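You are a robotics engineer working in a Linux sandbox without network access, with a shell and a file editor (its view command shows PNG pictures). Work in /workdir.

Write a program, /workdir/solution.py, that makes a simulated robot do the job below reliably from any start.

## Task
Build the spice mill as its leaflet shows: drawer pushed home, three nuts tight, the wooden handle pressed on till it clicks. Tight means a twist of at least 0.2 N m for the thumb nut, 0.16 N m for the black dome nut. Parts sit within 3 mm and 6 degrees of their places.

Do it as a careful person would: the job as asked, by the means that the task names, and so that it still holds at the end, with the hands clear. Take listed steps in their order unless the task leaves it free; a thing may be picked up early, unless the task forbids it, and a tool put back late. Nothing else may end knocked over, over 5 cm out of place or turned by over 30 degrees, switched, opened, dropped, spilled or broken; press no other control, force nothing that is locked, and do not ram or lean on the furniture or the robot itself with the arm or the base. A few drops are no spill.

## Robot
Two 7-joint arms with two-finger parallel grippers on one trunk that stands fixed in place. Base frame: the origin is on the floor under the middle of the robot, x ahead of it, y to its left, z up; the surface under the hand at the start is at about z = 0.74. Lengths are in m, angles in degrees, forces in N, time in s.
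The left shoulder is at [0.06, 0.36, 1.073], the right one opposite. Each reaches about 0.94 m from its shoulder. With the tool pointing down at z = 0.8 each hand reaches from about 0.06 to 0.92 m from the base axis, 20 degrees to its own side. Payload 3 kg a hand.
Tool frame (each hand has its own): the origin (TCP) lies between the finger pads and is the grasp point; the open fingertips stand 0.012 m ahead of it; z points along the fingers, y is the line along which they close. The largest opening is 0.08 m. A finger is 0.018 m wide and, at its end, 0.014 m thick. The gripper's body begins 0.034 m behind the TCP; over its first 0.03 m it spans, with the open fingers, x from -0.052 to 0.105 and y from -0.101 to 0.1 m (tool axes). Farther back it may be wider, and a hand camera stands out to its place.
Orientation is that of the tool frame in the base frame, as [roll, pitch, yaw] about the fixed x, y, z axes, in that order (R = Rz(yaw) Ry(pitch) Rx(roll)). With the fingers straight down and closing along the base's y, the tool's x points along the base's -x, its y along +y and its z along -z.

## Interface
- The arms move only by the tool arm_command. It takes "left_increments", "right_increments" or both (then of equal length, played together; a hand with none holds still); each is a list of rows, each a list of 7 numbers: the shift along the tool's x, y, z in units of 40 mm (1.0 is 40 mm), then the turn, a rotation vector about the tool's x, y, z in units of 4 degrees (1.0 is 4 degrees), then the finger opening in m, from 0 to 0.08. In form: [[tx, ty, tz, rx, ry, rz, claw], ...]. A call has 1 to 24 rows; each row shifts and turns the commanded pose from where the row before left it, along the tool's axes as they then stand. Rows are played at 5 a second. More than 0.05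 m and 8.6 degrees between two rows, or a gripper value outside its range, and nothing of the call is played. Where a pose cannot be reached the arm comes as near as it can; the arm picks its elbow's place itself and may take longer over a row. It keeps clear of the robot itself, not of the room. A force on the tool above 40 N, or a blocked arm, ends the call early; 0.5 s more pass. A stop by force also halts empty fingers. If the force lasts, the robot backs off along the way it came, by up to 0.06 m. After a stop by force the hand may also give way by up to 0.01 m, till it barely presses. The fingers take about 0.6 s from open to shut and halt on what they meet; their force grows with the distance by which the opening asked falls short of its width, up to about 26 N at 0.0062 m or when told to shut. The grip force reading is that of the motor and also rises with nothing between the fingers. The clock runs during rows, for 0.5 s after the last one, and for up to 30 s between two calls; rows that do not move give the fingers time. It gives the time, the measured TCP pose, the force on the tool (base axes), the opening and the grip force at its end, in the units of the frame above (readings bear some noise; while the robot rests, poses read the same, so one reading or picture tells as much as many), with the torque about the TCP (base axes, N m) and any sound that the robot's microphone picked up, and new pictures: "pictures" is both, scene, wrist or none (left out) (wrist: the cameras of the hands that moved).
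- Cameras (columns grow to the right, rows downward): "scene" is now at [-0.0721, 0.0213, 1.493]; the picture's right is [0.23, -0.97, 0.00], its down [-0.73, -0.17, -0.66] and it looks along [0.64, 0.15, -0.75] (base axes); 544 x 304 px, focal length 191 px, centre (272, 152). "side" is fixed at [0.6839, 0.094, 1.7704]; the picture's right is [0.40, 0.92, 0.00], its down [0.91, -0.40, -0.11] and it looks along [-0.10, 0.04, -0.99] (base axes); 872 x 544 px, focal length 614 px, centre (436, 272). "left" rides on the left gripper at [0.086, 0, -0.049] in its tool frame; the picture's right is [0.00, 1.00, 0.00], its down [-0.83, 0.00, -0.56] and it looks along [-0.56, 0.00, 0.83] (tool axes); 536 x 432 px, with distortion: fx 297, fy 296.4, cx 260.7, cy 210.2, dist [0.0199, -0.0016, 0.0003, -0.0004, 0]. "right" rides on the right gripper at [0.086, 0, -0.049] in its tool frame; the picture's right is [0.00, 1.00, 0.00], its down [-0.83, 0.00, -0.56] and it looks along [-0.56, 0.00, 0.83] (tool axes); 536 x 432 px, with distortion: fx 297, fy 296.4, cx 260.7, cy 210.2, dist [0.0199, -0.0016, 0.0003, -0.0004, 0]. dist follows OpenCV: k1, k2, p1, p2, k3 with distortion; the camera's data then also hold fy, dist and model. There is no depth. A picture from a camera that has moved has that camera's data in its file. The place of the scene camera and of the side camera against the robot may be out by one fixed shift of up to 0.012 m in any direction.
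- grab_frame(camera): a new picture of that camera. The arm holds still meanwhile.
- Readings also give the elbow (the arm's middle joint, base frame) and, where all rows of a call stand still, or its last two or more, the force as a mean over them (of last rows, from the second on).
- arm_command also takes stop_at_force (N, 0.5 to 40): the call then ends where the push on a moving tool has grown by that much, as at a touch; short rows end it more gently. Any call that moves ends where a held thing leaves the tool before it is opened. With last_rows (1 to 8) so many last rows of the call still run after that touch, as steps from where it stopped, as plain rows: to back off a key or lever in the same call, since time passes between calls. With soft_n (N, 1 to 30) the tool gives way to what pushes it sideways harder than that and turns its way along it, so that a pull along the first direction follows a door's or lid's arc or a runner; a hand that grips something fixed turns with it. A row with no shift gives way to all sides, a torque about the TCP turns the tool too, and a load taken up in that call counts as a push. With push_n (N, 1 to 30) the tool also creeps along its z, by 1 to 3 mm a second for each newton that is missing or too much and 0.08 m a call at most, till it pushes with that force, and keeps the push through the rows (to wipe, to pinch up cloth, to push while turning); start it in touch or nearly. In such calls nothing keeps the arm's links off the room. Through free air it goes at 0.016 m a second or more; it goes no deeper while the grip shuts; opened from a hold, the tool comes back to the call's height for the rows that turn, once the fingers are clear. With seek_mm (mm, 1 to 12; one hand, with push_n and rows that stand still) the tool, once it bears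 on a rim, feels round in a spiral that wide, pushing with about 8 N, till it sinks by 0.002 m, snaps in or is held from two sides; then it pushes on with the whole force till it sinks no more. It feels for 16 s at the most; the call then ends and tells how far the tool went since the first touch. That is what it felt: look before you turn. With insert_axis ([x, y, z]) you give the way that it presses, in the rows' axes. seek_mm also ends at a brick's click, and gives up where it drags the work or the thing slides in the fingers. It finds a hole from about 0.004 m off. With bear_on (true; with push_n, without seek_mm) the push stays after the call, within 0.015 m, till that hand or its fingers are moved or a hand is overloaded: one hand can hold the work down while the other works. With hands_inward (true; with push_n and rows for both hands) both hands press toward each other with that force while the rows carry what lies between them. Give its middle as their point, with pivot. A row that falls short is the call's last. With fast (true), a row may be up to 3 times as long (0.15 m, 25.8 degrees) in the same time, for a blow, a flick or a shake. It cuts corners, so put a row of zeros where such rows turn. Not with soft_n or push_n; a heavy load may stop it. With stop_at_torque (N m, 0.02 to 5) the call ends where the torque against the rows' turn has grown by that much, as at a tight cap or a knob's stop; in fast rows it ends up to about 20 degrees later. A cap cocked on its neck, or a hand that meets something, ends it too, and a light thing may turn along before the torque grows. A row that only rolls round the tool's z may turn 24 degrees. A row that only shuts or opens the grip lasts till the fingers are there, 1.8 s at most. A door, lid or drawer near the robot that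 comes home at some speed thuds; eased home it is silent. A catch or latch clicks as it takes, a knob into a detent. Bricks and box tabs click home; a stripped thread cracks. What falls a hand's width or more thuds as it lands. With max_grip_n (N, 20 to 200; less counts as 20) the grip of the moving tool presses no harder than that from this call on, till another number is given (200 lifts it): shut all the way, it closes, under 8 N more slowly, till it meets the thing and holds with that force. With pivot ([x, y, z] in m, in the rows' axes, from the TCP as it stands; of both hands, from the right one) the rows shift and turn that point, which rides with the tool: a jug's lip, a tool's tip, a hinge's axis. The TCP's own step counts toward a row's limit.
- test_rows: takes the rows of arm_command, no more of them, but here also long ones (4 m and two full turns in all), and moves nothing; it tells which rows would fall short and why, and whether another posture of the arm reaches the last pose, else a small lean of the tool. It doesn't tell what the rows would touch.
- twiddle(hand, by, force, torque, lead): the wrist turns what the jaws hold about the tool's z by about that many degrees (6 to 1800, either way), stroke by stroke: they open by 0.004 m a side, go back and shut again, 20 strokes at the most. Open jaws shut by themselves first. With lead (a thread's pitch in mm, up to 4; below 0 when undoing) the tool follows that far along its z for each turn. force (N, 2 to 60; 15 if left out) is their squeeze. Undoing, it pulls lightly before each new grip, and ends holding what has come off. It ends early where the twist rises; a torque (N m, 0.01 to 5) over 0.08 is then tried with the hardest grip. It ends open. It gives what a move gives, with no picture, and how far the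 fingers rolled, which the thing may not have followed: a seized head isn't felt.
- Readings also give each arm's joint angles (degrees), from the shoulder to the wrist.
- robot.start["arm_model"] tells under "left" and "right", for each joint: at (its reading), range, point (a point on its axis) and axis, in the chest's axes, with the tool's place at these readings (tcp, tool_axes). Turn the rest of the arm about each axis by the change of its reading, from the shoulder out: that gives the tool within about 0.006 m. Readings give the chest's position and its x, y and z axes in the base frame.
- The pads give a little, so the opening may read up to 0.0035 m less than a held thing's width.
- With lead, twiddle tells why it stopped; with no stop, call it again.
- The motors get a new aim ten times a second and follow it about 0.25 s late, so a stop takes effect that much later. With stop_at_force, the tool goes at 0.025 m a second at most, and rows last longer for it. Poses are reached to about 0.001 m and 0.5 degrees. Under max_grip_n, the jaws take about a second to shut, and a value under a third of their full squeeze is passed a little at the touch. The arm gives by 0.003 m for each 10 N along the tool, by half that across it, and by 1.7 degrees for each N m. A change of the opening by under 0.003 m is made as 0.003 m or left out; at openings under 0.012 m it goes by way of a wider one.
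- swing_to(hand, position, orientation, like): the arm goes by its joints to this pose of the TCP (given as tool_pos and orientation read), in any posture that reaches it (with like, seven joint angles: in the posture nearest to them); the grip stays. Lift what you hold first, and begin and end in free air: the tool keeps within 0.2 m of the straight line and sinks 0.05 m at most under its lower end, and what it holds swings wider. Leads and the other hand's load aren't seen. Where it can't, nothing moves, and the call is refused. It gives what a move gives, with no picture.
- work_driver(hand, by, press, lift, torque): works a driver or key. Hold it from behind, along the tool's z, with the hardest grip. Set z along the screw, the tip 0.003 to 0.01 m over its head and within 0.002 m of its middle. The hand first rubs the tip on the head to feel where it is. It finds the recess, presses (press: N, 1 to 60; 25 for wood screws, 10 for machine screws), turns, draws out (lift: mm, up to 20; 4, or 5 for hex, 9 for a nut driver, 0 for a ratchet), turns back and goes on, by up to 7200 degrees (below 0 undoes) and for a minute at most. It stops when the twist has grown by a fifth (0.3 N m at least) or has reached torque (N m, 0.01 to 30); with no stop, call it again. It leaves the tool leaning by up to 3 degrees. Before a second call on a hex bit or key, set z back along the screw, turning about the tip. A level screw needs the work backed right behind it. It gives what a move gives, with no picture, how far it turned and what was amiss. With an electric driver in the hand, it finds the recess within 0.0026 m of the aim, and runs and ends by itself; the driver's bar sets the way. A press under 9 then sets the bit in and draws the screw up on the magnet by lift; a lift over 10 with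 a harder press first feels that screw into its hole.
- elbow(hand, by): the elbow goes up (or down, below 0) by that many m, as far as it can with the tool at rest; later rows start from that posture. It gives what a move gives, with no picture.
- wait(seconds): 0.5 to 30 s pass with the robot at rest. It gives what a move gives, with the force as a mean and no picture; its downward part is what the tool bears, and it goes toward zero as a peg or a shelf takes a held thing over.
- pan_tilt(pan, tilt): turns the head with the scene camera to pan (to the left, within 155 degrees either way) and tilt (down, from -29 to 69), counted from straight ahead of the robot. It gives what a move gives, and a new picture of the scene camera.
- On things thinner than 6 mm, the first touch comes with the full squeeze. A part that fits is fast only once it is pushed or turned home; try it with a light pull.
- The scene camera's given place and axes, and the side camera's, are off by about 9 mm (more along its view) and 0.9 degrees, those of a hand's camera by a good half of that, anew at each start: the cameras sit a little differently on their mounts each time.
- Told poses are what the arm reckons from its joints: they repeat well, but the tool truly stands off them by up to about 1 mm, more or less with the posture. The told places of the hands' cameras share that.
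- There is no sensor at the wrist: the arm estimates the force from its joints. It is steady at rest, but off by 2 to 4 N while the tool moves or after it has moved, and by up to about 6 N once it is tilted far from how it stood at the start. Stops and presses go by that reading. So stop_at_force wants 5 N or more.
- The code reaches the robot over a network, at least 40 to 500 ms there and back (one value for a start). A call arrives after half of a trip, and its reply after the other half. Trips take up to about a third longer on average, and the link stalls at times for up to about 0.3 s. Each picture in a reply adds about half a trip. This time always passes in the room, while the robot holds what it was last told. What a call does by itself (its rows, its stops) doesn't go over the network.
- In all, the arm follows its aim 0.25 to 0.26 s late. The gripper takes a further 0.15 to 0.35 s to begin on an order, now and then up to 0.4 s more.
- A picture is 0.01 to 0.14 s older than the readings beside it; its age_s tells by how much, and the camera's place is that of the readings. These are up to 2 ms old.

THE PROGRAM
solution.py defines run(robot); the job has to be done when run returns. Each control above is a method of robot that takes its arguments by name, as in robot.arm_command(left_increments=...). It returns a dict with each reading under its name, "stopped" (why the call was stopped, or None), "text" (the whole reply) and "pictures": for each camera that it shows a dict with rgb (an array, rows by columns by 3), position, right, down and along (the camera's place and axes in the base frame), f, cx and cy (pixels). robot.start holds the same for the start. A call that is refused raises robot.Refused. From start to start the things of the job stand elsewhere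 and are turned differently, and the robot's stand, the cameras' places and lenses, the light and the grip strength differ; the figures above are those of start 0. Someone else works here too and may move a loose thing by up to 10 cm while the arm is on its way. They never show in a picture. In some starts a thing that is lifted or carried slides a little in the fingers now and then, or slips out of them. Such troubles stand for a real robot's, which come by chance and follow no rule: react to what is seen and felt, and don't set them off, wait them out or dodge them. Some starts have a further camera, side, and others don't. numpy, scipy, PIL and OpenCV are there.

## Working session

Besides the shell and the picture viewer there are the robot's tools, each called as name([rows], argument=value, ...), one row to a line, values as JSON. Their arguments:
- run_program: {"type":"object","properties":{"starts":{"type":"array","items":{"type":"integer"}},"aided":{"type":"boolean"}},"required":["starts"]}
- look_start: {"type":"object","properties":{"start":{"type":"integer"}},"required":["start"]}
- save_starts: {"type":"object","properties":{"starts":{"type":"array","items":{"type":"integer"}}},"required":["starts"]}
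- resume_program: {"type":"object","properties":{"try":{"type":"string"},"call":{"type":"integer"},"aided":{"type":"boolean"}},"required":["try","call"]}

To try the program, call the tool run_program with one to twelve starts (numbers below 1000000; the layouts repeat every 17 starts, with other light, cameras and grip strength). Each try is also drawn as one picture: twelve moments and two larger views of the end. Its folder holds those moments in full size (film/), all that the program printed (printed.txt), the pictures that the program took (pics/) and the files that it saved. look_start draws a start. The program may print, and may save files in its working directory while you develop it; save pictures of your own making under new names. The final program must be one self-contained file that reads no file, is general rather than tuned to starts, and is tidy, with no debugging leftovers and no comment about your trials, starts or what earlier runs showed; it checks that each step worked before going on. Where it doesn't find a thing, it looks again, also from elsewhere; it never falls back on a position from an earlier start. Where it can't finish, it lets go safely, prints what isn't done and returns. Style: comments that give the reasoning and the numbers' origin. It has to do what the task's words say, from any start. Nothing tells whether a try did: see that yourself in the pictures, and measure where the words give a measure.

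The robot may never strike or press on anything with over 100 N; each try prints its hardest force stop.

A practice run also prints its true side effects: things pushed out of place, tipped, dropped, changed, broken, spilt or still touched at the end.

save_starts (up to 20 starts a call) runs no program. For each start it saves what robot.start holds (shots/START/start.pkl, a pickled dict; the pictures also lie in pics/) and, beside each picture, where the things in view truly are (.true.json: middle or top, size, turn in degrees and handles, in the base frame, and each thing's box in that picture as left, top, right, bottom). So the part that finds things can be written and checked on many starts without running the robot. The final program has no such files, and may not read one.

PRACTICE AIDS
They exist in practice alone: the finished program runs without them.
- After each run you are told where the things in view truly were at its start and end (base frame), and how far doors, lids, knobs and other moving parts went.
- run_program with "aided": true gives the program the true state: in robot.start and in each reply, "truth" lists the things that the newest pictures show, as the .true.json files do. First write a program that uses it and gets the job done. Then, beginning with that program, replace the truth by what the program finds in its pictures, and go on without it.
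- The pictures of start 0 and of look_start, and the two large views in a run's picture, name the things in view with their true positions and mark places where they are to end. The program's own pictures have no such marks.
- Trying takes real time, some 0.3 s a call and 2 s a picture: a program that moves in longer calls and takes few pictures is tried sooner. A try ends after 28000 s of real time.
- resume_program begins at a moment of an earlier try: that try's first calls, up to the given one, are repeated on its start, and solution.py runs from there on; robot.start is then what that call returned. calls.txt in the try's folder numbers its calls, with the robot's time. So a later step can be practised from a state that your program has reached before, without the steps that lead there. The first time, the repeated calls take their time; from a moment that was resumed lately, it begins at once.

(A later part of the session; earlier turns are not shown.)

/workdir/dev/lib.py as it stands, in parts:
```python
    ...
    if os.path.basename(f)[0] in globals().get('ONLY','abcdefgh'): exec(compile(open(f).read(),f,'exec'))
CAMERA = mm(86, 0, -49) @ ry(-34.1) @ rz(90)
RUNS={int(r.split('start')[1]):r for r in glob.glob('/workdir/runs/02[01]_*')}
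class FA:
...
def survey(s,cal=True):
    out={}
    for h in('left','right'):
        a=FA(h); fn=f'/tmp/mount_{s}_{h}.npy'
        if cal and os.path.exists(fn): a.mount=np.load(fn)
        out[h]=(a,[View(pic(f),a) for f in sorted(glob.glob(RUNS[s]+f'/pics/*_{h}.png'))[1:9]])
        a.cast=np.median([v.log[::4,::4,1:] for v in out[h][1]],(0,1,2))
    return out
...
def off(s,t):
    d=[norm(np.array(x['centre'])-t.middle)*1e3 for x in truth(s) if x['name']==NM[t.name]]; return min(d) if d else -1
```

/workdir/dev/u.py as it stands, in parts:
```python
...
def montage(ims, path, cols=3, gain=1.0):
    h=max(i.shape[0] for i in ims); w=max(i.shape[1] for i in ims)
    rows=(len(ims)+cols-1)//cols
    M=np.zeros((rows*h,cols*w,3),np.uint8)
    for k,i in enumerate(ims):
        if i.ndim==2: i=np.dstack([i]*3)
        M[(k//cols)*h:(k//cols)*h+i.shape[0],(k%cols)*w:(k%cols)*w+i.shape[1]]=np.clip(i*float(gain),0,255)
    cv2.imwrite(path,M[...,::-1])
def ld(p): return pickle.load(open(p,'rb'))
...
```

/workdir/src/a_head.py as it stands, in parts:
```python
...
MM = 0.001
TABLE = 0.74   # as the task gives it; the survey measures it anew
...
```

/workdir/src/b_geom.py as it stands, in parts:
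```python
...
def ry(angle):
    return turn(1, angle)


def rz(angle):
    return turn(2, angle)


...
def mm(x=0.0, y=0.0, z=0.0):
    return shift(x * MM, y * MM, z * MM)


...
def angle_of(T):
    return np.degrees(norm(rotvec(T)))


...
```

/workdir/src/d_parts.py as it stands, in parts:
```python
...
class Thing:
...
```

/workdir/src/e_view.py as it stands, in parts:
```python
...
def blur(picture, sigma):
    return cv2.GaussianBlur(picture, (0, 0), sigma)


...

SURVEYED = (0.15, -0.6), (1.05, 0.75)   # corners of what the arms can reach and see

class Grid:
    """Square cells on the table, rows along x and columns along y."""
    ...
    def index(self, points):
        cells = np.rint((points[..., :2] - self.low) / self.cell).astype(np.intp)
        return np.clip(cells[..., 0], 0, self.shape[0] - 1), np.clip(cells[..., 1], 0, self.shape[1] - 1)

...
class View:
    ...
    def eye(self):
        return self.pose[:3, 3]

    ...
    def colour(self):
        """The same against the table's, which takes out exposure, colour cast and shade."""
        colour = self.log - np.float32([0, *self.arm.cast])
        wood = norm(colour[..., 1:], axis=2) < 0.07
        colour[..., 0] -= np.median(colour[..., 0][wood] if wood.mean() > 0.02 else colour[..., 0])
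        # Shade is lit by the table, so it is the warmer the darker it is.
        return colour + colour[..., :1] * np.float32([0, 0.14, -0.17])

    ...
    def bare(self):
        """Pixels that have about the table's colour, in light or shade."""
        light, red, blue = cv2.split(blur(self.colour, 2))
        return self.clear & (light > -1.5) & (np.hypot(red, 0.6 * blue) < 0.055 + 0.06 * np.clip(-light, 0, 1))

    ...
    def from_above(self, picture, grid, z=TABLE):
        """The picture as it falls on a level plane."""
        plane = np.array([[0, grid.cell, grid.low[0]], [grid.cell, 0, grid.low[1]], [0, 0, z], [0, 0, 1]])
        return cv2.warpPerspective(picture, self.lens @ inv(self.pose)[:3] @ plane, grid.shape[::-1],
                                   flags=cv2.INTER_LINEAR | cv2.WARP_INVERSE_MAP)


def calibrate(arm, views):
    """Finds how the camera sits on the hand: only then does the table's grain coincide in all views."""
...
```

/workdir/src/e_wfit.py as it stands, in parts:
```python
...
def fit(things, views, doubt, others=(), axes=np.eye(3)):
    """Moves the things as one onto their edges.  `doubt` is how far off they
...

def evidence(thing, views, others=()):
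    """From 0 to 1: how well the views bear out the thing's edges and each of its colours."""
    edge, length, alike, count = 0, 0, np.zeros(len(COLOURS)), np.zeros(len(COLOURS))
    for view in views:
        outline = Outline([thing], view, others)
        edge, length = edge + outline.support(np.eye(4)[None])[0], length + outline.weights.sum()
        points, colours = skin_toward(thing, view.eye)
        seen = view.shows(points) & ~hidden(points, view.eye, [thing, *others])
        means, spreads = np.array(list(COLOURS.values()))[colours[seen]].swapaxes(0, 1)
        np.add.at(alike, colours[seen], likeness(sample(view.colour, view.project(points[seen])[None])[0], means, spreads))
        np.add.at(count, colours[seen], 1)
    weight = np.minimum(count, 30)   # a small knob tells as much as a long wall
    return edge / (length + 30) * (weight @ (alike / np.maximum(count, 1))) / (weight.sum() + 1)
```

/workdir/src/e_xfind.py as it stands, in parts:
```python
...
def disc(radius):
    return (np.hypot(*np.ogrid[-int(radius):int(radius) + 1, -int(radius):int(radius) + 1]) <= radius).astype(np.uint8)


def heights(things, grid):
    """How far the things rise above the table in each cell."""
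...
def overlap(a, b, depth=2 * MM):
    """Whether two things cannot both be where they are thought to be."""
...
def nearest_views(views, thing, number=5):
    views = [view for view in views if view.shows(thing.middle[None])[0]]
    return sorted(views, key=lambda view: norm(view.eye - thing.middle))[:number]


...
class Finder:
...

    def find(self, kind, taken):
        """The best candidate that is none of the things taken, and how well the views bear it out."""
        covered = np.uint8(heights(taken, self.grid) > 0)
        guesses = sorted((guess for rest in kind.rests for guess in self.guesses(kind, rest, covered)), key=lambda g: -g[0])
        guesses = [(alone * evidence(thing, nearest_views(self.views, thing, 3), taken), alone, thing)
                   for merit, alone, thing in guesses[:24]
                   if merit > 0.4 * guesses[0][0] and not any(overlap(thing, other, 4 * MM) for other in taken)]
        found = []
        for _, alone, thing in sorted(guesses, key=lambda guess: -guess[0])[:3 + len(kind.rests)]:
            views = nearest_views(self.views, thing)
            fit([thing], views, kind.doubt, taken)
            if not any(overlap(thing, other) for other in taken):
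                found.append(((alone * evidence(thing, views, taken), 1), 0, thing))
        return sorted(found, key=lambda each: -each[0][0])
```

```bash
cd /workdir
cat dev/t11.py dev/t12.py dev/t13.py dev/t14.py dev/t15.py; tail -30 runs/018_start4/printed.txt; tail -12 runs/019_start4/printed.txt
```

```text
def run(robot):
    b=B2(robot); h='right'; b.claw[h]=.04; b.claw['left']=0; show(b); C=P('mill case')
    G=C@mm(83.5,0,140)@ry(80)@rz(180)@DOWN@mm(z=-7)
    b.swing(h,mm(z=20)@G@mm(z=-90)); b.grip(h,.02); b.line(h,G@mm(z=-40)); b.shot(h,'hold0'); b.line(h,G,step=.005,stop_at_force=8,hold=1); b.shot(h,'hold1')
    h='left'
    for by in (60,1080,1080,1080):
        tw(b,h,by=by,lead=1,torque=.25); show(b,'black dome nut','red crank','mill spindle'); print(b.last['right_contact_force'],b.last['right_tool_pos'])
        if b.last['stopped']: break
    b.shot('right','hold2'); b.shot('scene','hold3')
    for t in (.16,.2,.25,.3):
        tw(b,h,by=20,lead=1,torque=t); show(b,'black dome nut','red crank')
def run(robot):
    b=B2(robot); h='left'; b.claw[h]=.04; b.claw['right']=.02; r=show(b); C=P('mill case'); print([t for t in r['truth'] if 'dome' in t['name']])
    def st(a,n):
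        for k in range(n):
            b.last=L=robot.arm_command(left_increments=[[0,0,0,0,0,a/4,b.claw[h]]]+[[0]*6+[b.claw[h]]]*3)
            s=''
            if b.claw[h]==0 and k%2:
                show(b); s=[TRU[n]['yaw'] for n in('black dome nut','mill spindle','red crank')]
            print(a,L['left_orientation'][2],L['left_ft_torque'][2],L['left_gripper_width'],L['right_contact_force'],s,extra(L))
    st(3,2); st(-3,2); b.grip(h,0); st(2,14); st(-3,8)
def run(robot):
    b=B2(robot); h='left'; b.claw[h]=.04; b.claw['right']=.02; r=show(b); C=P('mill case')
    b.grip(h,0); b.line(h,b.T(h)@rz(-9),ang=3,hold=2); b.grip(h,.04); b.line(h,mm(z=70)@b.T(h)); b.swing(h,PARK[h]); show(b,'black dome nut','red crank','mill spindle')
    h='right'; b.line(h,b.T(h)@mm(z=-80)); show(b,'black dome nut','red crank','mill spindle'); b.swing(h,PARK[h])
    H=shift(.6939,.1132,.7488)@rz(-60)@ry(77.55); g=mm(z=27)@ry(-52.55)@DOWN@mm(z=-2.5)
    print('HANDLE'); pick(b,h,H@g,.045,lift=.2); show(b,'wooden crank handle'); b.shot(h,'ha0')
    K=P('red crank'); K=shift(*K[:2,3],.74)@rz(yaw_of(K))@mm(44,0,137)
    G=shift(*K[:3,3])@rz(70)@g
    b.swing(h,mm(z=80)@G); b.line(h,mm(z=24)@G,hold=2); b.shot(h,'ha1'); show(b,'wooden crank handle','red crank')
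    b.line(h,mm(z=-5)@G,step=.002,stop_at_force=6,hold=1); show(b,'wooden crank handle','red crank'); b.shot(h,'ha2')
    b.grip(h,.045); b.line(h,b.T(h)@mm(z=-50)); show(b,'wooden crank handle','red crank'); b.shot(h,'ha3')
    G=shift(*K[:3,3])@rz(-30)@mm(z=48)@DOWN
    b.line(h,mm(z=60)@b.T(h)); b.swing(h,mm(z=60)@G); b.grip(h,0); b.line(h,mm(z=20)@G)
    for f in (6,10,15,20,25):
        b.line(h,mm(z=-12)@G,step=.002,stop_at_force=f); show(b,'wooden crank handle','red crank')
        if 'click' in b.last['text']: break
        b.line(h,mm(z=15)@G)
    b.line(h,mm(z=40)@G); show(b,'wooden crank handle','red crank'); b.shot(h,'ha4')
def run(robot):
    robot=Spy(robot); b=B2(robot); h='right'; b.claw[h]=0; b.claw['left']=.04; r=show(b); C=P('mill case')
    G=shift(.4443,-.0405,.74)@rz(-30)@mm(z=182)@DOWN
    b.line(h,mm(z=10)@G,hold=2)
    for f in (20,25,30):
        still(b,h,15,push_n=f); show(b,'wooden crank handle','red crank'); b.line(h,mm(z=10)@G);  show(b,'wooden crank handle')
    b.line(h,mm(z=-20)@G,step=.002,stop_at_force=33); show(b,'wooden crank handle','red crank')
    b.line(h,mm(z=20)@G); b.grip(h,.045); b.line(h,mm(z=-12)@G); b.grip(h,0)
    for k in range(8):
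        b.line(h,mm(z=2)@b.T(h),step=.001,hold=3,pictures='none'); show(b,'wooden crank handle','red crank')
def run(robot):
    robot=Spy(robot); b=B2(robot); h='right'
    for t in robot.start['truth']: TRU[t['name']]=t
    b.swing('left',PARK['left']); C=P('mill case')
    G=C@rz(140)@mm(z=69)@DOWN
    b.swing(h,mm(z=100)@G); b.grip(h,0); b.line(h,mm(z=15)@G); b.line(h,mm(z=-3)@G,step=.002,stop_at_force=6); b.line(h,mm(z=.7)@b.T(h),hold=1); b.grip(h,.08); b.shot(h,'in0')
    G=b.T(h)
    for z in (4,10,30):
        b.line(h,mm(z=z)@G,step=.003,hold=3,pictures='none'); show(b,'mill case')
    b.shot(h,'in1')
    b.line(h,mm(-60,40,30)@G@rz(-60),step=.01,ang=5,hold=2,pictures='none'); show(b,'mill case')
    b.line(h,mm(-60,40,-2)@G@rz(-60),step=.003,hold=2,stop_at_force=20); show(b,'mill case')
    b.grip(h,0); b.line(h,mm(z=80)@b.T(h)); show(b,'mill case')
   TRUE wooden crank handle [0.445, -0.039, 0.891] -114.0 4 in case [ 82.3  -4.5 151. ]
line [ 0.9 -0.9 19.6] [-3.2, -3.1, 5.6] [-0.25, 0.08, -0.02] 0.0 | stopped in row 8 (right hand): the force on the tool passed its limit at 44 N (the readings are from after the stop); the commanded pose is now the measured one
   TRUE red crank [0.47, -0.002, 0.882] -123.0 4 in case [ 37.7  -1.3 142. ]
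   TRUE wooden crank handle [0.446, -0.039, 0.891] -114.0 4 in case [ 81.8  -3.6 151. ]
grip 0.045 0.045 0.1 [-2.3, 0.7, -0.4] None
grip 0 0.0266 42.0 [-1.1, 0.3, 0.1] None
line [-0.1 -0.3 -0.9] [-0.7, 1.7, -1.7] [-0.22, 0.03, -0.05] 0.0266 | 
   TRUE red crank [0.468, -0.004, 0.884] -123.0 2 in case [ 40.4  -2.1 144. ]
   TRUE wooden crank handle [0.444, -0.041, 0.895] -114.0 2 in case [ 84.5  -4.3 155. ]
line [0.2 0.1 0.1] [-1.0, 0.7, -2.5] [-0.12, 0.03, -0.04] 0.0266 | 
   TRUE red crank [0.468, -0.004, 0.885] -123.0 1 in case [ 40.4  -2.1 145. ]
   TRUE wooden crank handle [0.444, -0.041, 0.897] -114.0 1 in case [ 84.5  -4.3 157. ]
line [-0.1  0.   0.2] [-0.7, 0.2, -2.2] [-0.21, 0.04, -0.13] 0.0266 | 
   TRUE red crank [0.468, -0.004, 0.887] -123.0 1 in case [ 40.4  -2.1 147. ]
   TRUE wooden crank handle [0.444, -0.041, 0.899] -113.0 1 in case [ 84.5  -4.3 159. ]
line [-0.1 -0.2  0. ] [-1.2, -0.7, -1.5] [-0.27, -0.06, -0.2] 0.0266 | 
   TRUE red crank [0.468, -0.004, 0.889] -123.0 1 in case [ 40.4  -2.1 149. ]
   TRUE wooden crank handle [0.444, -0.041, 0.901] -113.0 1 in case [ 84.5  -4.3 161. ]
line [0.1 0.2 0. ] [-1.1, -0.2, -1.2] [-0.17, -0.06, -0.22] 0.0266 | 
   TRUE red crank [0.468, -0.004, 0.892] -122.0 1 in case [ 40.4  -2.1 152. ]
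   TRUE wooden crank handle [0.444, -0.041, 0.903] -113.0 1 in case [ 84.5  -4.3 163. ]
line [ 0.  -0.2  0.4] [-2.3, -0.1, -2.1] [-0.13, -0.12, -0.28] 0.0266 | 
   TRUE red crank [0.468, -0.005, 0.894] -122.0 1 in case [ 41.3  -1.6 154. ]
   TRUE wooden crank handle [0.444, -0.041, 0.905] -113.0 1 in case [ 84.5  -4.3 165. ]
line [ 0.  -0.1 -0.1] [-1.6, 0.0, -1.9] [-0.17, -0.05, -0.22] 0.0266 | 
   TRUE red crank [0.468, -0.005, 0.896] -122.0 1 in case [ 41.3  -1.6 156. ]
   TRUE wooden crank handle [0.444, -0.041, 0.907] -113.0 1 in case [ 84.5  -4.3 167. ]
line [0.1 0.1 0. ] [-2.1, 0.0, -2.1] [-0.12, -0.09, -0.2] 0.0266 | 
   TRUE red crank [0.468, -0.005, 0.898] -122.0 1 in case [ 41.3  -1.6 158. ]
   TRUE wooden crank handle [0.444, -0.042, 0.909] -113.0 1 in case [ 85.4  -3.8 169. ]
line [-0.5 -0.2 -3.9] [-0.9, 0.6, -12.1] [-0.14, -0.17, -0.16] 0.0149 | 
   TRUE mill case [0.483, 0.02, 0.803] -118.0 0 in case [ 0.  0. 63.]
line [ 0.5  0.1 -0.7] [-2.5, 0.0, -16.5] [-0.2, -0.05, 0.01] 0.0149 | 
   TRUE mill case [0.484, 0.02, 0.812] -118.0 0 in case [-0.  0. 63.]
line [-0.5  0.2  0.1] [-2.7, 0.6, -16.9] [-0.35, -0.11, -0.06] 0.0149 | 
   TRUE mill case [0.483, 0.02, 0.832] -119.0 0 in case [ 0.  0. 63.]
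line [ 0.3 -0.5 -0.4] [-1.4, -0.6, -17.9] [-0.32, -0.1, -0.27] 0.0149 | 
   TRUE mill case [0.424, 0.059, 0.833] -58.0 0 in case [ 0.  0. 64.]
line [0.5 0.3 2.1] [-3.4, -1.0, -9.2] [0.03, -0.3, -0.06] 0.015 | 
   TRUE mill case [0.424, 0.06, 0.803] -58.0 0 in case [ 0.  0. 63.]
grip 0 0.0 32.2 [-1.7, 0.3, 0.8] None
   TRUE mill case [0.424, 0.06, 0.802] -58.0 0 in case [ 0.  0. 62.]
```

```bash
cd /workdir && cat dev/t9.py dev/t10.py; tail -22 runs/016_start4/printed.txt | cut -c1-330; tail -14 runs/014_start4/printed.txt | cut -c1-400; ls /tmp/mount* /tmp/found* | head -40
```

```text
def run(robot):
    b=B2(robot); h='left'; b.claw[h]=.02; b.claw['right']=.04; b.swing(h,PARK[h]); show(b)
    C=P('mill case'); g=mm(z=17)@ry(-20)@DOWN
    print('COLLAR')
    pick(b,h,shift(.724,.455,.74)@rz(70)@g,.04,lift=.21); show(b,'steel collar')
    G=shift(*(C@mm(0,0,117))[:3,3])@rz(-29)@g
    b.swing(h,mm(z=80)@G); b.line(h,mm(z=45)@G,hold=2); b.shot(h,'co0'); show(b,'steel collar')
    b.line(h,mm(z=-3)@G,step=.003,stop_at_force=6,hold=1); show(b,'steel collar'); b.shot(h,'co1')
    b.grip(h,.04); b.line(h,mm(z=80)@G); show(b,'steel collar')
    b.swing(h,PARK[h]); h='right'
    print('CRANK'); K=P('red crank')@mm(-39.5); g=mm(z=14)@rz(180)@DOWN
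    pick(b,h,K@g,.04,lift=.21); show(b,'red crank')
    G=C@mm(z=133)@g
    b.swing(h,mm(z=70)@G); b.line(h,mm(z=30)@G,hold=2); b.shot(h,'cr0'); show(b,'red crank')
    b.line(h,mm(z=-3)@G,step=.002,stop_at_force=6,hold=1); show(b,'red crank','mill spindle'); b.shot(h,'cr1')
    for k in range(3):
        b.last=L=robot.arm_command(right_increments=[[0,0,0,0,0,-.25,0]]*6,push_n=4); print(L['right_tool_pos'],L['right_orientation'],L['right_contact_force'],extra(L)); show(b,'red crank','mill spindle')
    b.shot(h,'cr2')
def run(robot):
    b=B2(robot); h='right'; b.claw[h]=0; b.claw['left']=.04; show(b); C=P('mill case')
    for a in (-15,-15,12):
        b.line(h,b.T(h)@rz(-a),ang=3,hold=2,pictures='none'); show(b,'red crank','mill spindle')
    b.grip(h,.04); b.line(h,mm(z=80)@b.T(h)); show(b,'red crank','mill spindle'); b.swing(h,PARK[h]); h='left'
    print('DOME'); g=mm(z=16)@ry(-0)@DOWN
    pick(b,h,shift(.67,.402,.74)@rz(61)@g,.04,lift=.21); show(b,'black dome nut')
    G=shift(*(C@mm(0,0,143))[:3,3])@rz(-29)@g
    b.swing(h,mm(z=60)@G); b.line(h,mm(z=20)@G,hold=2); b.shot(h,'dn0'); show(b,'black dome nut')
    b.line(h,mm(z=-3)@G,step=.002,stop_at_force=6,hold=1); show(b,'black dome nut'); b.shot(h,'dn1')
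    for k in range(3):
        tw(b,h,by=720,lead=1,torque=.2); show(b,'black dome nut','red crank','mill spindle')
   TRUE wooden crank handle [0.444, -0.042, 0.892] -110.0 2 in case [ 84.9  -3.  152. ]
grip 0.045 0.0445 0.0 [-2.5, 3.3, 1.0] None
   TRUE red crank [0.469, -0.003, 0.883] -123.0 2 in case [ 38.6  -0.8 143. ]
   TRUE wooden crank handle [0.445, -0.04, 0.895] -111.0 2 in case [ 82.6  -3.1 155. ]
grip 0 0.0 32.1 [0.0, 1.0, 0.7] None
line [-0.1 -0.3 10.4] [-0.2, -0.3, 3.0] [-0.15, -0.06, -0.14] 0.0 | stopped in row 14 (right hand): the force on the tool changed by as much as was asked; the commanded pose now lies on the row's line, as far along as the tool got
   TRUE red crank [0.468, -0.004, 0.882] -123.0 4 in case [ 39.9  -1.2 142. ]
   TRUE wooden crank handle [0.444, -0.041, 0.892] -111.0 1 in case [ 84.   -3.5 152. ]
line [ 0.4  0.3 10.2] [-1.9, -1.6, 1.8] [0.07, -0.05, -0.02] 0.0 | stopped in row 12 (right hand): the force on the tool changed by as much as was asked; the commanded pose now lies on the row's line, as far along as the tool got
   TRUE red crank [0.468, -0.003, 0.882] -123.0 4 in case [ 39.1  -1.7 142. ]
   TRUE wooden crank handle [0.445, -0.04, 0.892] -112.0 1 in case [ 82.6  -3.1 152. ]
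line [ 0.  -0.2 10.4] [-1.3, -0.1, 1.2] [-0.07, -0.11, 0.01] 0.0 | stopped in row 13 (right hand): the force on the tool changed by as much as was asked; the commanded pose now lies on the row's line, as far along as the tool got
   TRUE red crank [0.468, -0.003, 0.882] -123.0 4 in case [ 39.1  -1.7 142. ]
   TRUE wooden crank handle [0.445, -0.04, 0.893] -113.0 1 in case [ 82.6  -3.1 153. ]
line [ 0.1  0.3 10.1] [-3.1, 0.3, 1.9] [-0.18, -0.29, 0.01] 0.0 | stopped in row 14 (right hand): the force on the tool changed by as much as was asked; the commanded pose now lies on the row's line, as far along as the tool got
   TRUE red crank [0.469, -0.003, 0.882] -123.0 4 in case [ 38.6  -0.8 142. ]
   TRUE wooden crank handle [0.445, -0.04, 0.893] -113.0 1 in case [ 82.6  -3.1 153. ]
line [ 0.6 -0.6  9.6] [-7.0, -6.7, 22.7] [0.01, 0.15, -0.02] 0.0 | 
   TRUE red crank [0.469, -0.002, 0.882] -123.0 4 in case [ 37.7  -1.3 142. ]
   TRUE wooden crank handle [0.445, -0.039, 0.892] -113.0 1 in case [ 81.8  -3.6 152. ]
   TRUE red crank [0.469, -0.002, 0.883] -123.0 1 in case [ 37.7  -1.3 143. ]
   TRUE wooden crank handle [0.445, -0.039, 0.896] -113.0 1 in case [ 81.8  -3.6 156. ]
   TRUE black dome nut [0.49, 0.03, 0.894] -150.0 0 in case [ -0.5   0.9 154. ]
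[-3.1, 5.1, 2.7] [0.4437, -0.0481, 0.8807]
twiddle {'by': 20, 'lead': 1, 'torque': 0.16} 789.3 [0.4886, 0.0305, 0.8982] [-179.7, -0.5, -46.3] 0.0398 | fingers rolled: 20.0 / strokes: 2
   TRUE red crank [0.469, -0.003, 0.884] -122.0 0 in case [ 38.6  -0.8 144. ]
   TRUE black dome nut [0.489, 0.03, 0.894] -151.0 0 in case [  0.   0. 154.]
twiddle {'by': 20, 'lead': 1, 'torque': 0.2} 803.6 [0.489, 0.0304, 0.8981] [-179.8, -0.5, -54.1] 0.0391 | fingers rolled: 2.0 / strokes: 2 / stopped: the twist at the wrist rose to the torque asked for
   TRUE red crank [0.469, -0.003, 0.883] -122.0 1 in case [ 38.6  -0.8 143. ]
   TRUE black dome nut [0.489, 0.03, 0.894] -154.0 0 in case [  0.   0. 154.]
twiddle {'by': 20, 'lead': 1, 'torque': 0.25} 811.0 [0.4893, 0.03, 0.8982] [-179.8, -0.6, -74.0] 0.0393 | fingers rolled: 20.0 / strokes: 1
   TRUE red crank [0.469, -0.003, 0.884] -122.0 0 in case [ 38.6  -0.8 144. ]
   TRUE black dome nut [0.489, 0.03, 0.894] -156.0 0 in case [  0.   0. 154.]
twiddle {'by': 20, 'lead': 1, 'torque': 0.3} 825.5 [0.49, 0.0302, 0.898] [179.9, -0.7, -38.9] 0.0394 | fingers rolled: 20.0 / strokes: 1
   TRUE red crank [0.469, -0.003, 0.884] -123.0 0 in case [ 38.6  -0.8 144. ]
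   TRUE black dome nut [0.49, 0.03, 0.894] -156.0 0 in case [ -0.5   0.9 154. ]
/tmp/found0.pkl
/tmp/found10.pkl
/tmp/found11.pkl
/tmp/found14.pkl
/tmp/found15.pkl
/tmp/found16.pkl
/tmp/found2.pkl
/tmp/found3.pkl
/tmp/found7.pkl
/tmp/found9.pkl
/tmp/mount_0_left.npy
/tmp/mount_0_right.npy
/tmp/mount_10_left.npy
/tmp/mount_10_right.npy
/tmp/mount_11_left.npy
/tmp/mount_11_right.npy
/tmp/mount_14_left.npy
/tmp/mount_14_right.npy
/tmp/mount_15_left.npy
/tmp/mount_15_right.npy
/tmp/mount_16_left.npy
/tmp/mount_16_right.npy
/tmp/mount_2_left.npy
/tmp/mount_2_right.npy
/tmp/mount_3_left.npy
/tmp/mount_3_right.npy
/tmp/mount_7_left.npy
/tmp/mount_7_right.npy
/tmp/mount_9_left.npy
/tmp/mount_9_right.npy
```

```bash
cd /workdir && python3 - <<'E'
import re
p='src/e_xfind.py'; s=open(p).read()
a=s.index('    def find(self')
s=s[:a]+'''    def find(self, kind, taken):
        """The candidate that the views bear out best and that is none of the things taken, or None."""
        covered = np.uint8(heights(taken, self.grid) > 0)
        guesses = sorted((guess for rest in kind.rests for guess in self.guesses(kind, rest, covered)), key=lambda g: -g[0])
        guesses = [(alone * evidence(thing, nearest_views(self.views, thing, 3), taken), alone, thing)
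                   for merit, alone, thing in guesses[:24]
                   if merit > 0.4 * guesses[0][0] and not any(overlap(thing, other, 4 * MM) for other in taken)]
        best, found = CONVINCING, None
        for _, alone, thing in sorted(guesses, key=lambda guess: -guess[0])[:3 + len(kind.rests)]:
            views = nearest_views(self.views, thing)
            fit([thing], views, kind.doubt, taken)
            merit = alone * evidence(thing, views, taken)
            if merit > best and not any(overlap(thing, other) for other in taken):
                best, found = merit, thing
        return found
'''
open(p,'w').write(s)
p='src/e_wfit.py'; s=open(p).read()
s=s.replace('''def evidence(thing''','''CONVINCING = 0.2   # parts score 0.3 to 0.8; knots, shadows and print stay under this


def evidence(thing''')
open(p,'w').write(s)
p='src/e_view.py'; s=open(p).read()
s=s.replace('''SURVEYED = (0.15''','''CAMERA = mm(86, 0, -49) @ ry(-34.1) @ rz(90)   # in the tool's frame, as the task gives it
SURVEYED = (0.15''')
open(p,'w').write(s)
p='dev/lib.py'; s=open(p).read()
s=s.replace("CAMERA = mm(86, 0, -49) @ ry(-34.1) @ rz(90)\n","")
s+='''def found(s): return [Thing(KINDS[n],T) for n,T in ld(f'/tmp/found{s}.pkl')]
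'''
open(p,'w').write(s)
E
mkdir -p cache && cp /tmp/found*.pkl /tmp/mount_*.npy cache/ && sed -i "s#/tmp/mount_#/workdir/cache/mount_#; s#/tmp/found#/workdir/cache/found#" dev/lib.py
cat > src/g_room.py <<'E'
# ---------------------------------------------------------------------------
# The room, as a map of heights above the table.
# ---------------------------------------------------------------------------

GRID = Grid(*SURVEYED, 2 * MM)


def scenery(views, things):
    """Heights of all that is no part of the kit.  The air is free wherever a camera saw bare table through it."""
    known = cv2.dilate(np.uint8(heights(things, GRID) > 0), disc(10))
    bare, seen = (sum(view.from_above(getattr(view, mask), GRID).astype(int) for view in views) for mask in ("bare", "clear"))
    table = np.uint8(bare > 0.5 * seen) | known
    # Gaps between planks and knots are narrow, and so are patches elsewhere that have the table's colour.
    table = cv2.morphologyEx(cv2.morphologyEx(table, cv2.MORPH_OPEN, disc(4)), cv2.MORPH_CLOSE, disc(6))
    table = cv2.morphologyEx(table, cv2.MORPH_OPEN, disc(12))
    _, labels = cv2.connectedComponents(table)
    table = np.uint8(labels == np.bincount(labels[labels > 0]).argmax())
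    top = np.full(GRID.shape, 0.3, np.float32)   # the cameras flew over all that is lower
    for view in views:
        plane = view.from_above(view.bare, GRID) & table
        for z in np.arange(0.28, 0, -0.02):
            k = 1 - z / (view.eye[2] - TABLE)
            corner = (1 - k) * (view.eye[1::-1] - GRID.low[::-1]) / GRID.cell
            free = cv2.warpAffine(plane, np.c_[k * np.eye(2), corner], GRID.shape[::-1], flags=cv2.INTER_NEAREST)
            top[(free > 0) & (top > z)] = z
    top[table > 0] = 0
    top[(np.cumsum(table, 0) == 0) & table[:GRID.index(np.array([0.5, 0]))[0]].any(0)] = 0   # between robot and table
    top[:, table.sum(0) < 0.1 / GRID.cell] = 2   # beside the table there may be a wall
    return top
E
cat > dev/v15.py <<'E'
exec(open('lib.py').read())
ims=[]
for s in sorted(RUNS):
    V=[v for a,vs in survey(s).values() for v in vs]; T=found(s); t0=time.time(); top=scenery(V,T); print(s,round(time.time()-t0,1),end='; ')
    pickle.dump(top,open(f'/workdir/cache/top{s}.pkl','wb'))
    h=np.maximum(top,heights(T,GRID))
    im=cv2.applyColorMap(np.uint8(np.clip(h/.32,0,1)**.6*255),cv2.COLORMAP_TURBO)[...,::-1].copy(); im[h==0]=255
    im=cv2.resize(im[::-1,::-1],None,fx=.75,fy=.75,interpolation=cv2.INTER_NEAREST); cv2.putText(im,str(s),(5,20),0,.7,(0,0,0),2); ims.append(im)
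montage(ims[:9],'../pics/maps.png',3)
E
cd dev && python3 v15.py
```

```text
0 3.5; 2 0.7; 3 0.7; 7 0.6; 9 0.6; 10 0.6; 11 0.6; 14 0.6; 15 0.6; 16 0.6; 
```

View /workdir/pics/maps.png

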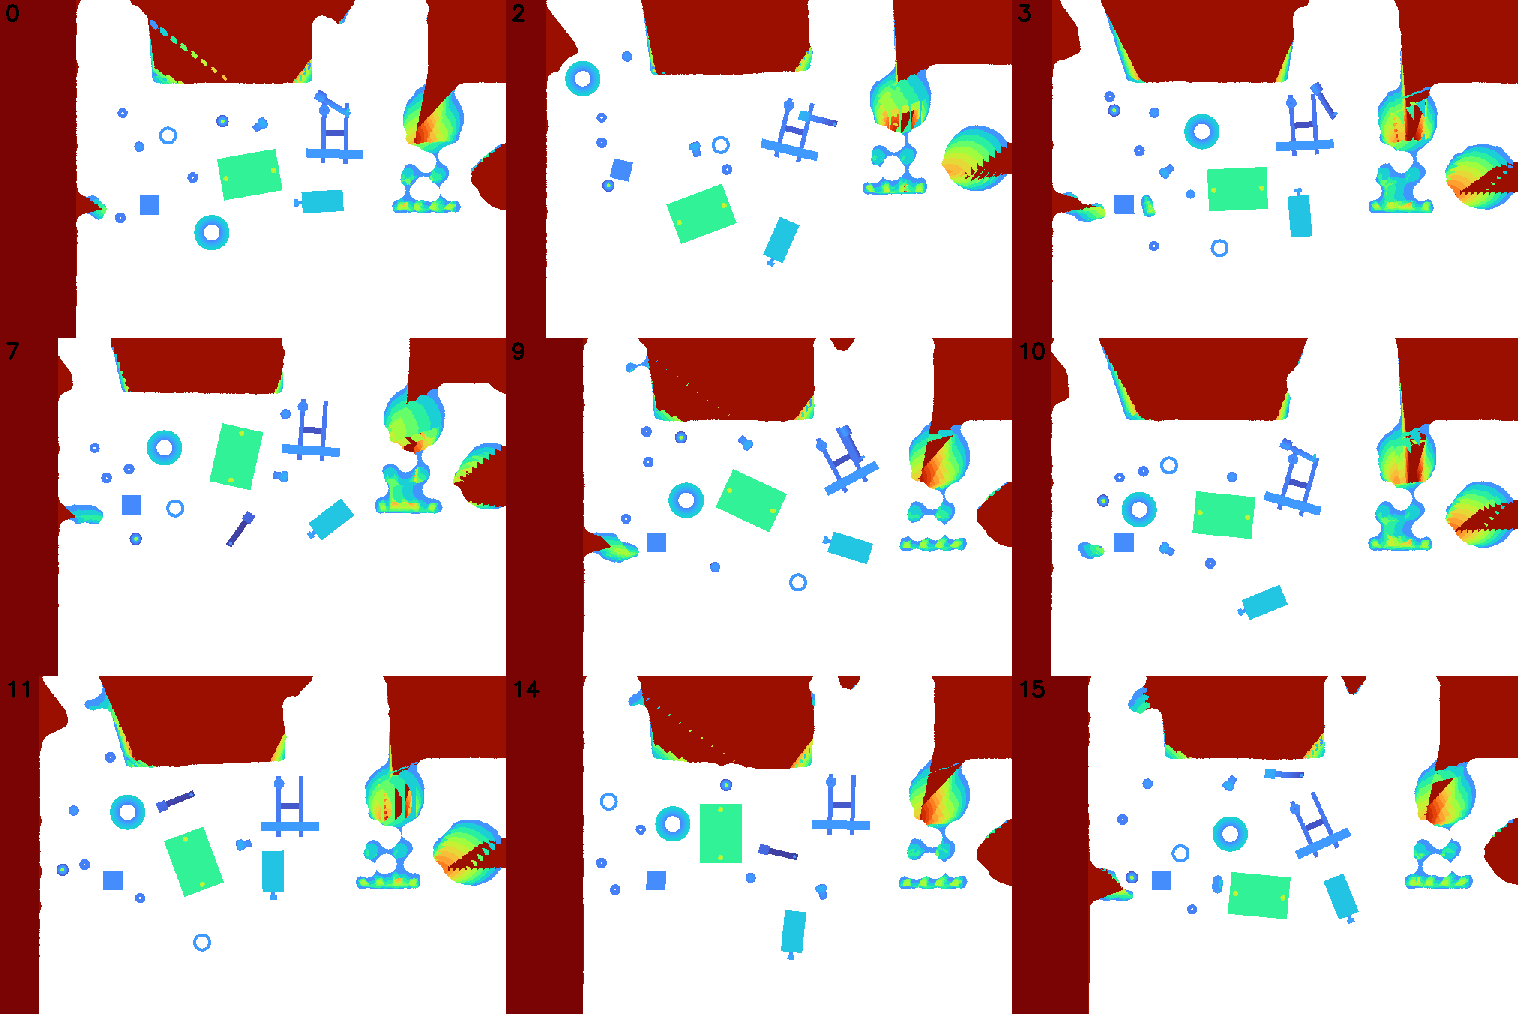

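```bash
cd /workdir/dev && cat > v16.py <<'E'
exec(open('lib.py').read())
ims=[]
for s in (3,15):
    V=survey(s)['left'][1]
    g=Grid((.35,.15),(.7,.6),1.5*MM)
    for v in V[:4]:
        im=v.from_above(v.rgb,g)[::-1,::-1]; b=v.from_above(v.bare,g)[::-1,::-1]
        ims.append(np.vstack([im,im*(b[...,None]*.7+.3)]))
montage(ims,'../pics/a.png',4,1.2)
E
python3 v16.py
```

```text
(no output)
```

View /workdir/pics/a.png

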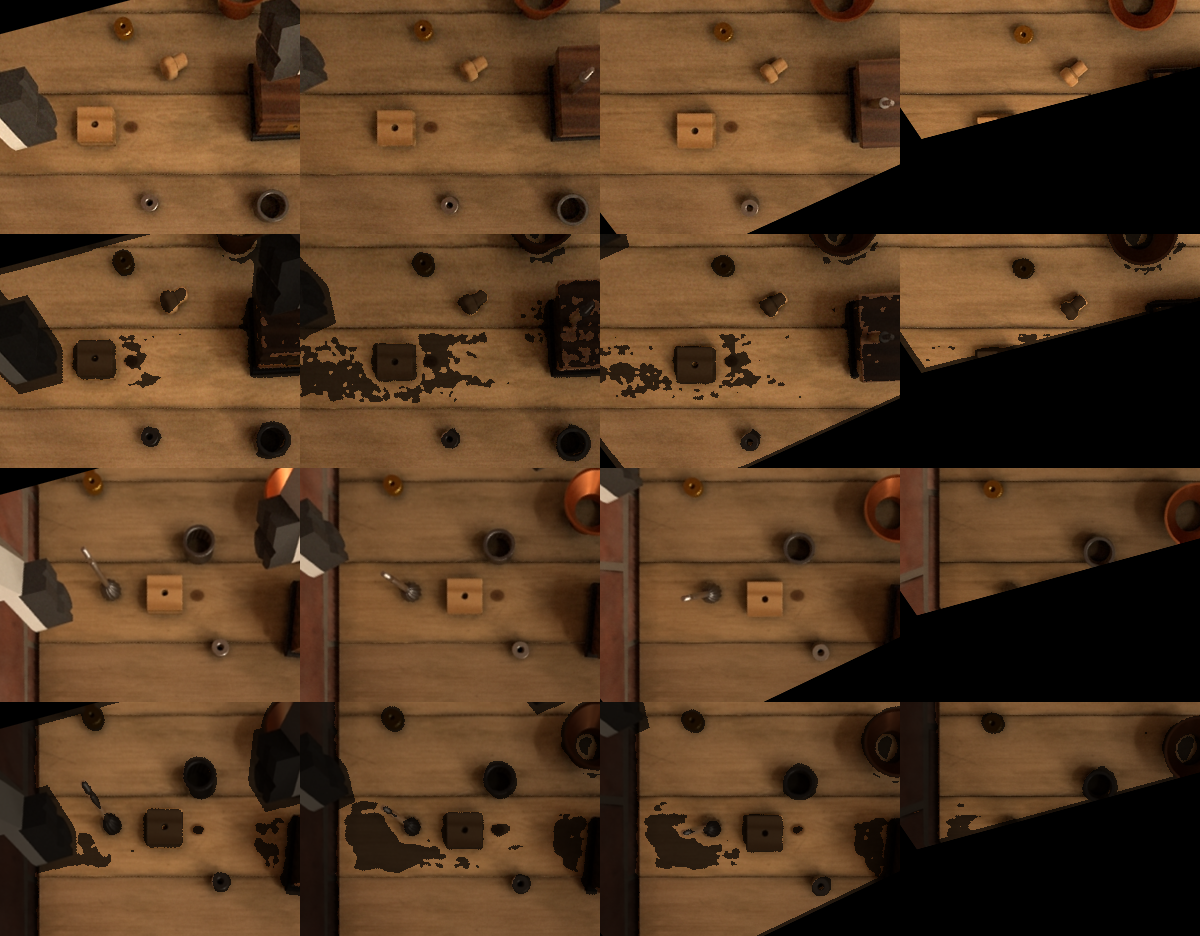

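```bash
cd /workdir/dev && cat > v16.py <<'E'
exec(open('lib.py').read())
ims=[]
for s in (3,15,9,0,7,11):
    V=[v for a,vs in survey(s).values() for v in vs]
    g=Grid(*SURVEYED,3*MM)
    C=np.array([np.where(v.from_above(v.clear,g)[...,None]>0,v.from_above(blur(v.colour,2),g),np.nan) for v in V])
    c=np.nan_to_num(np.nanmedian(C,0),nan=1)[::-1,::-1]
    d=np.hypot(c[...,1],.6*c[...,2])
    ims.append(cv2.applyColorMap(np.uint8(np.clip(d/.2,0,1)*255),cv2.COLORMAP_TURBO)[...,::-1])
    for p in ((.5,.46),(.5,.28),(.42,.3),(.6,.2),(.95,.1),(.6,.62)): print(s,p,c[::-1,::-1][g.index(np.array(p))].round(2),end=' ')
    print()
montage(ims,'../pics/a.png',3)
E
python3 v16.py 2>/dev/null
```

```text
3 (0.5, 0.46) [ 0.05  0.09 -0.15] 3 (0.5, 0.28) [ 0.01  0.   -0.04] 3 (0.42, 0.3) [-0.07  0.   -0.01] 3 (0.6, 0.2) [-0.87  0.1   0.04] 3 (0.95, 0.1) [ 0.17 -0.09  0.14] 3 (0.6, 0.62) [-0.02 -0.   -0.  ] 
15 (0.5, 0.46) [-0.01  0.03 -0.07] 15 (0.5, 0.28) [ 0.01  0.02 -0.05] 15 (0.42, 0.3) [-0.03 -0.   -0.  ] 15 (0.6, 0.2) [-1.05  0.3  -0.19] 15 (0.95, 0.1) [ 0.43 -0.1   0.13] 15 (0.6, 0.62) [ 0.02 -0.07  0.17] 
9 (0.5, 0.46) [ 0.05  0.04 -0.09] 9 (0.5, 0.28) [ 0.02  0.03 -0.05] 9 (0.42, 0.3) [ 0.03  0.02 -0.  ] 9 (0.6, 0.2) [-0.36 -0.04  0.03] 9 (0.95, 0.1) [ 0.52 -0.11  0.16] 9 (0.6, 0.62) [-0.   -0.05  0.18] 
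0 (0.5, 0.46) [-0.03  0.03 -0.07] 0 (0.5, 0.28) [-0.02  0.02 -0.04] 0 (0.42, 0.3) [ 0.05  0.02 -0.01] 0 (0.6, 0.2) [-0.71  0.03 -0.06] 0 (0.95, 0.1) [ 0.39 -0.1   0.15] 0 (0.6, 0.62) [-0.01  0.03  0.16] 
7 (0.5, 0.46) [-0.02  0.01 -0.02] 7 (0.5, 0.28) [-0.1  -0.01 -0.01] 7 (0.42, 0.3) [-0.13 -0.01  0.02] 7 (0.6, 0.2) [ 0.07  0.01 -0.04] 7 (0.95, 0.1) [-0.53  0.05  0.11] 7 (0.6, 0.62) [-0.21  0.14  0.12] 
11 (0.5, 0.46) [ 0.01  0.07 -0.15] 11 (0.5, 0.28) [-0.99  0.03 -0.08] 11 (0.42, 0.3) [-0.09  0.   -0.02] 11 (0.6, 0.2) [-1.38 -0.03  0.21] 11 (0.95, 0.1) [ 0.28 -0.08  0.12] 11 (0.6, 0.62) [-0.06 -0.01  0.  ] 
```

View /workdir/pics/a.png

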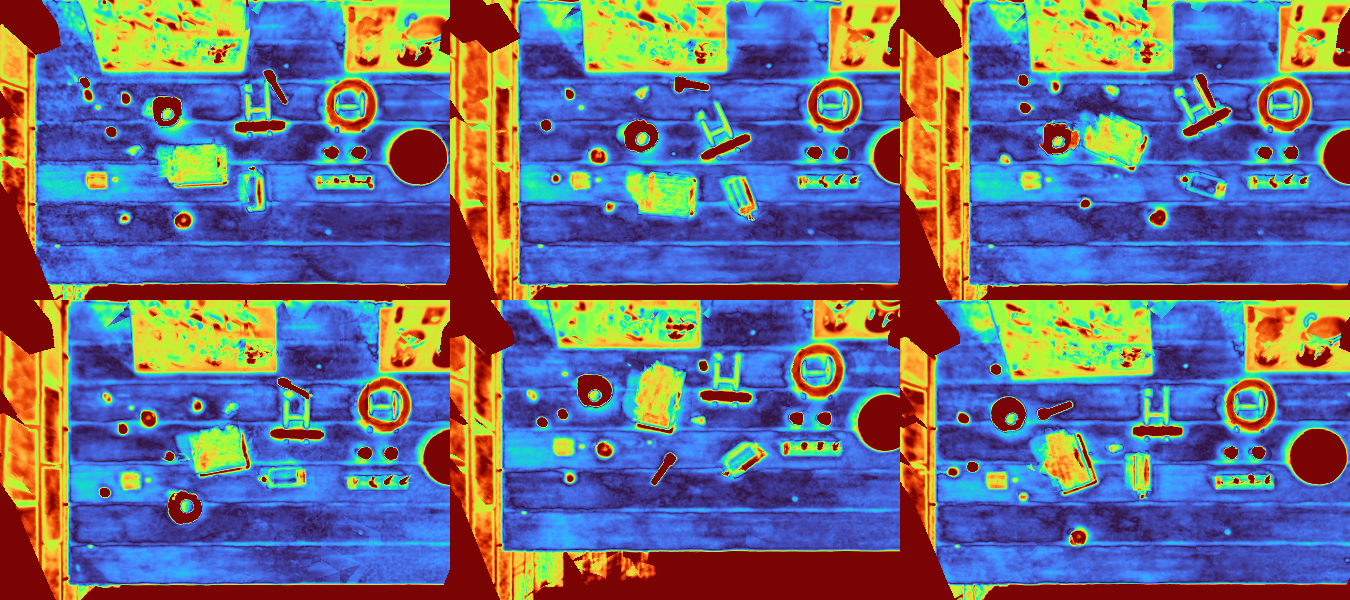

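```bash
cd /workdir && python3 - <<'E'
p='src/e_view.py'; s=open(p).read()
s=s.replace('''"""Pixels that have about the table's colour, in light or shade."""''','''"""Pixels that have about the table's colour, in light or shade.  Some planks are warmer; paper is cooler."""''')
s=s.replace("(np.hypot(red, 0.6 * blue) < 0.055 + 0.06 * np.clip(-light, 0, 1))","(np.hypot(red - 0.012, 0.6 * blue + 0.015) < 0.075 + 0.05 * np.clip(-light, 0, 1))")
open(p,'w').write(s)
E
cd dev && cat > v7.py <<'E'
exec(open('lib.py').read())
for s in [int(a) for a in sys.argv[1:]] or sorted(RUNS):
    S=survey(s); out=''
    for h,(a,vs) in S.items():
        old=a.mount; a.mount=np.eye(4); calibrate(a,vs); d=inv(old)@a.mount; out+=f' {h} {norm(d[:3,3])*1e3:.1f}mm {angle_of(d):.2f}'
        np.save(f'/workdir/cache/mount_{s}_{h}.npy',a.mount)
    V=[v for a,vs in S.values() for v in vs]; t0=time.time(); F=Finder(V,(.22,-.35),(1.,.7)); taken=[]
    for k in KINDS.values():
        for n in range(k.count):
            t=F.find(k,taken)
            if t: taken.append(t); out+=f' {k.name[:3]} {off(s,t):.1f}'
            else: out+=f' {k.name} NONE'
    print(s,round(time.time()-t0),out); pickle.dump([(t.name,t.pose) for t in taken],open(f'/workdir/cache/found{s}.pkl','wb'))
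E
python3 v7.py && python3 v15.py
```

```text
0 32  left 0.1mm 0.02 right 0.1mm 0.05 cas 0.8 hop 1.3 dra 1.8 bar 0.9 cra 2.0 was 1.5 rin 1.6 nut 0.8 nut 0.9 spi 1.7 dom 0.8 col 3.5 res 1.4 hol 1.2 han 0.9
2 32  left 0.0mm 0.01 right 0.1mm 0.02 cas 0.6 hop 0.9 dra 1.0 bar 1.0 cra 1.1 was 1.7 rin 1.8 nut 1.3 nut 0.9 spi 1.1 dom 1.5 col 2.2 res 1.6 hol 0.9 han 1.0
3 29  left 0.0mm 0.00 right 0.1mm 0.03 cas 0.7 hop 0.5 dra 1.2 bar 1.6 cra 1.5 was 1.0 rin 1.2 nut 0.5 nut 1.2 spi 2.1 dom 1.3 col 0.7 res 1.8 hol 0.3 han 0.9
7 31  left 0.1mm 0.01 right 0.1mm 0.05 cas 0.4 hop 0.8 dra 2.6 bar 0.8 cra 0.7 was 0.7 rin 0.9 nut 0.6 nut 0.7 spi 0.5 dom 0.9 col 3.1 res -1.0 hol 0.5 han 1.3
9 34  left 0.1mm 0.02 right 0.1mm 0.03 cas 0.9 hop 1.2 dra 0.6 bar 0.6 cra 0.5 was 0.5 rin 0.4 nut 1.2 nut 1.8 spi 1.0 dom 0.1 col 2.3 res 0.9 hol 1.0 han 1.4
10 29  left 0.1mm 0.01 right 0.0mm 0.01 cas 1.3 hop 0.9 dra 1.5 bar 0.8 cra 1.3 was 0.7 rin 0.7 nut 0.6 nut 1.4 spi 3.3 dom 0.8 col 1.2 res 0.8 hol 0.9 han 0.9
11 36  left 0.1mm 0.01 right 0.0mm 0.02 cas 1.2 hop 1.2 dra 1.2 bar 0.3 cra 0.5 was 0.1 rin 0.5 nut 0.5 nut 1.1 spi 1.2 dom 1.2 col 1.0 res 0.6 hol 0.7 han 1.1
14 34  left 0.1mm 0.01 right 0.1mm 0.01 cas 0.7 hop 1.1 dra 0.5 bar 0.9 cra 0.4 was 0.4 rin 2.3 nut 0.7 nut 1.1 spi 0.8 dom 0.6 col 1.9 res 0.5 hol -1.0 han 0.3
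15 41  left 0.1mm 0.02 right 0.0mm 0.01 cas 0.7 hop 1.4 dra 1.6 bar 0.9 cra 1.6 was 0.7 rin 0.9 nut 0.7 nut NONE spi 0.9 dom 0.6 col 0.9 res 1.2 hol 0.4 han 1.0
16 32  left 0.1mm 0.02 right 0.1mm 0.02 cas 1.4 hop 0.6 dra 2.5 bar 1.0 cra 2.2 was 1.5 rin 1.7 nut 0.9 nut NONE spi 0.8 dom 0.4 col 1.3 res -1.0 hol 0.8 han 1.1
0 2.1; 2 1.0; 3 0.8; 7 1.0; 9 0.7; 10 0.6; 11 0.5; 14 0.6; 15 0.7; 16 0.8; 
```

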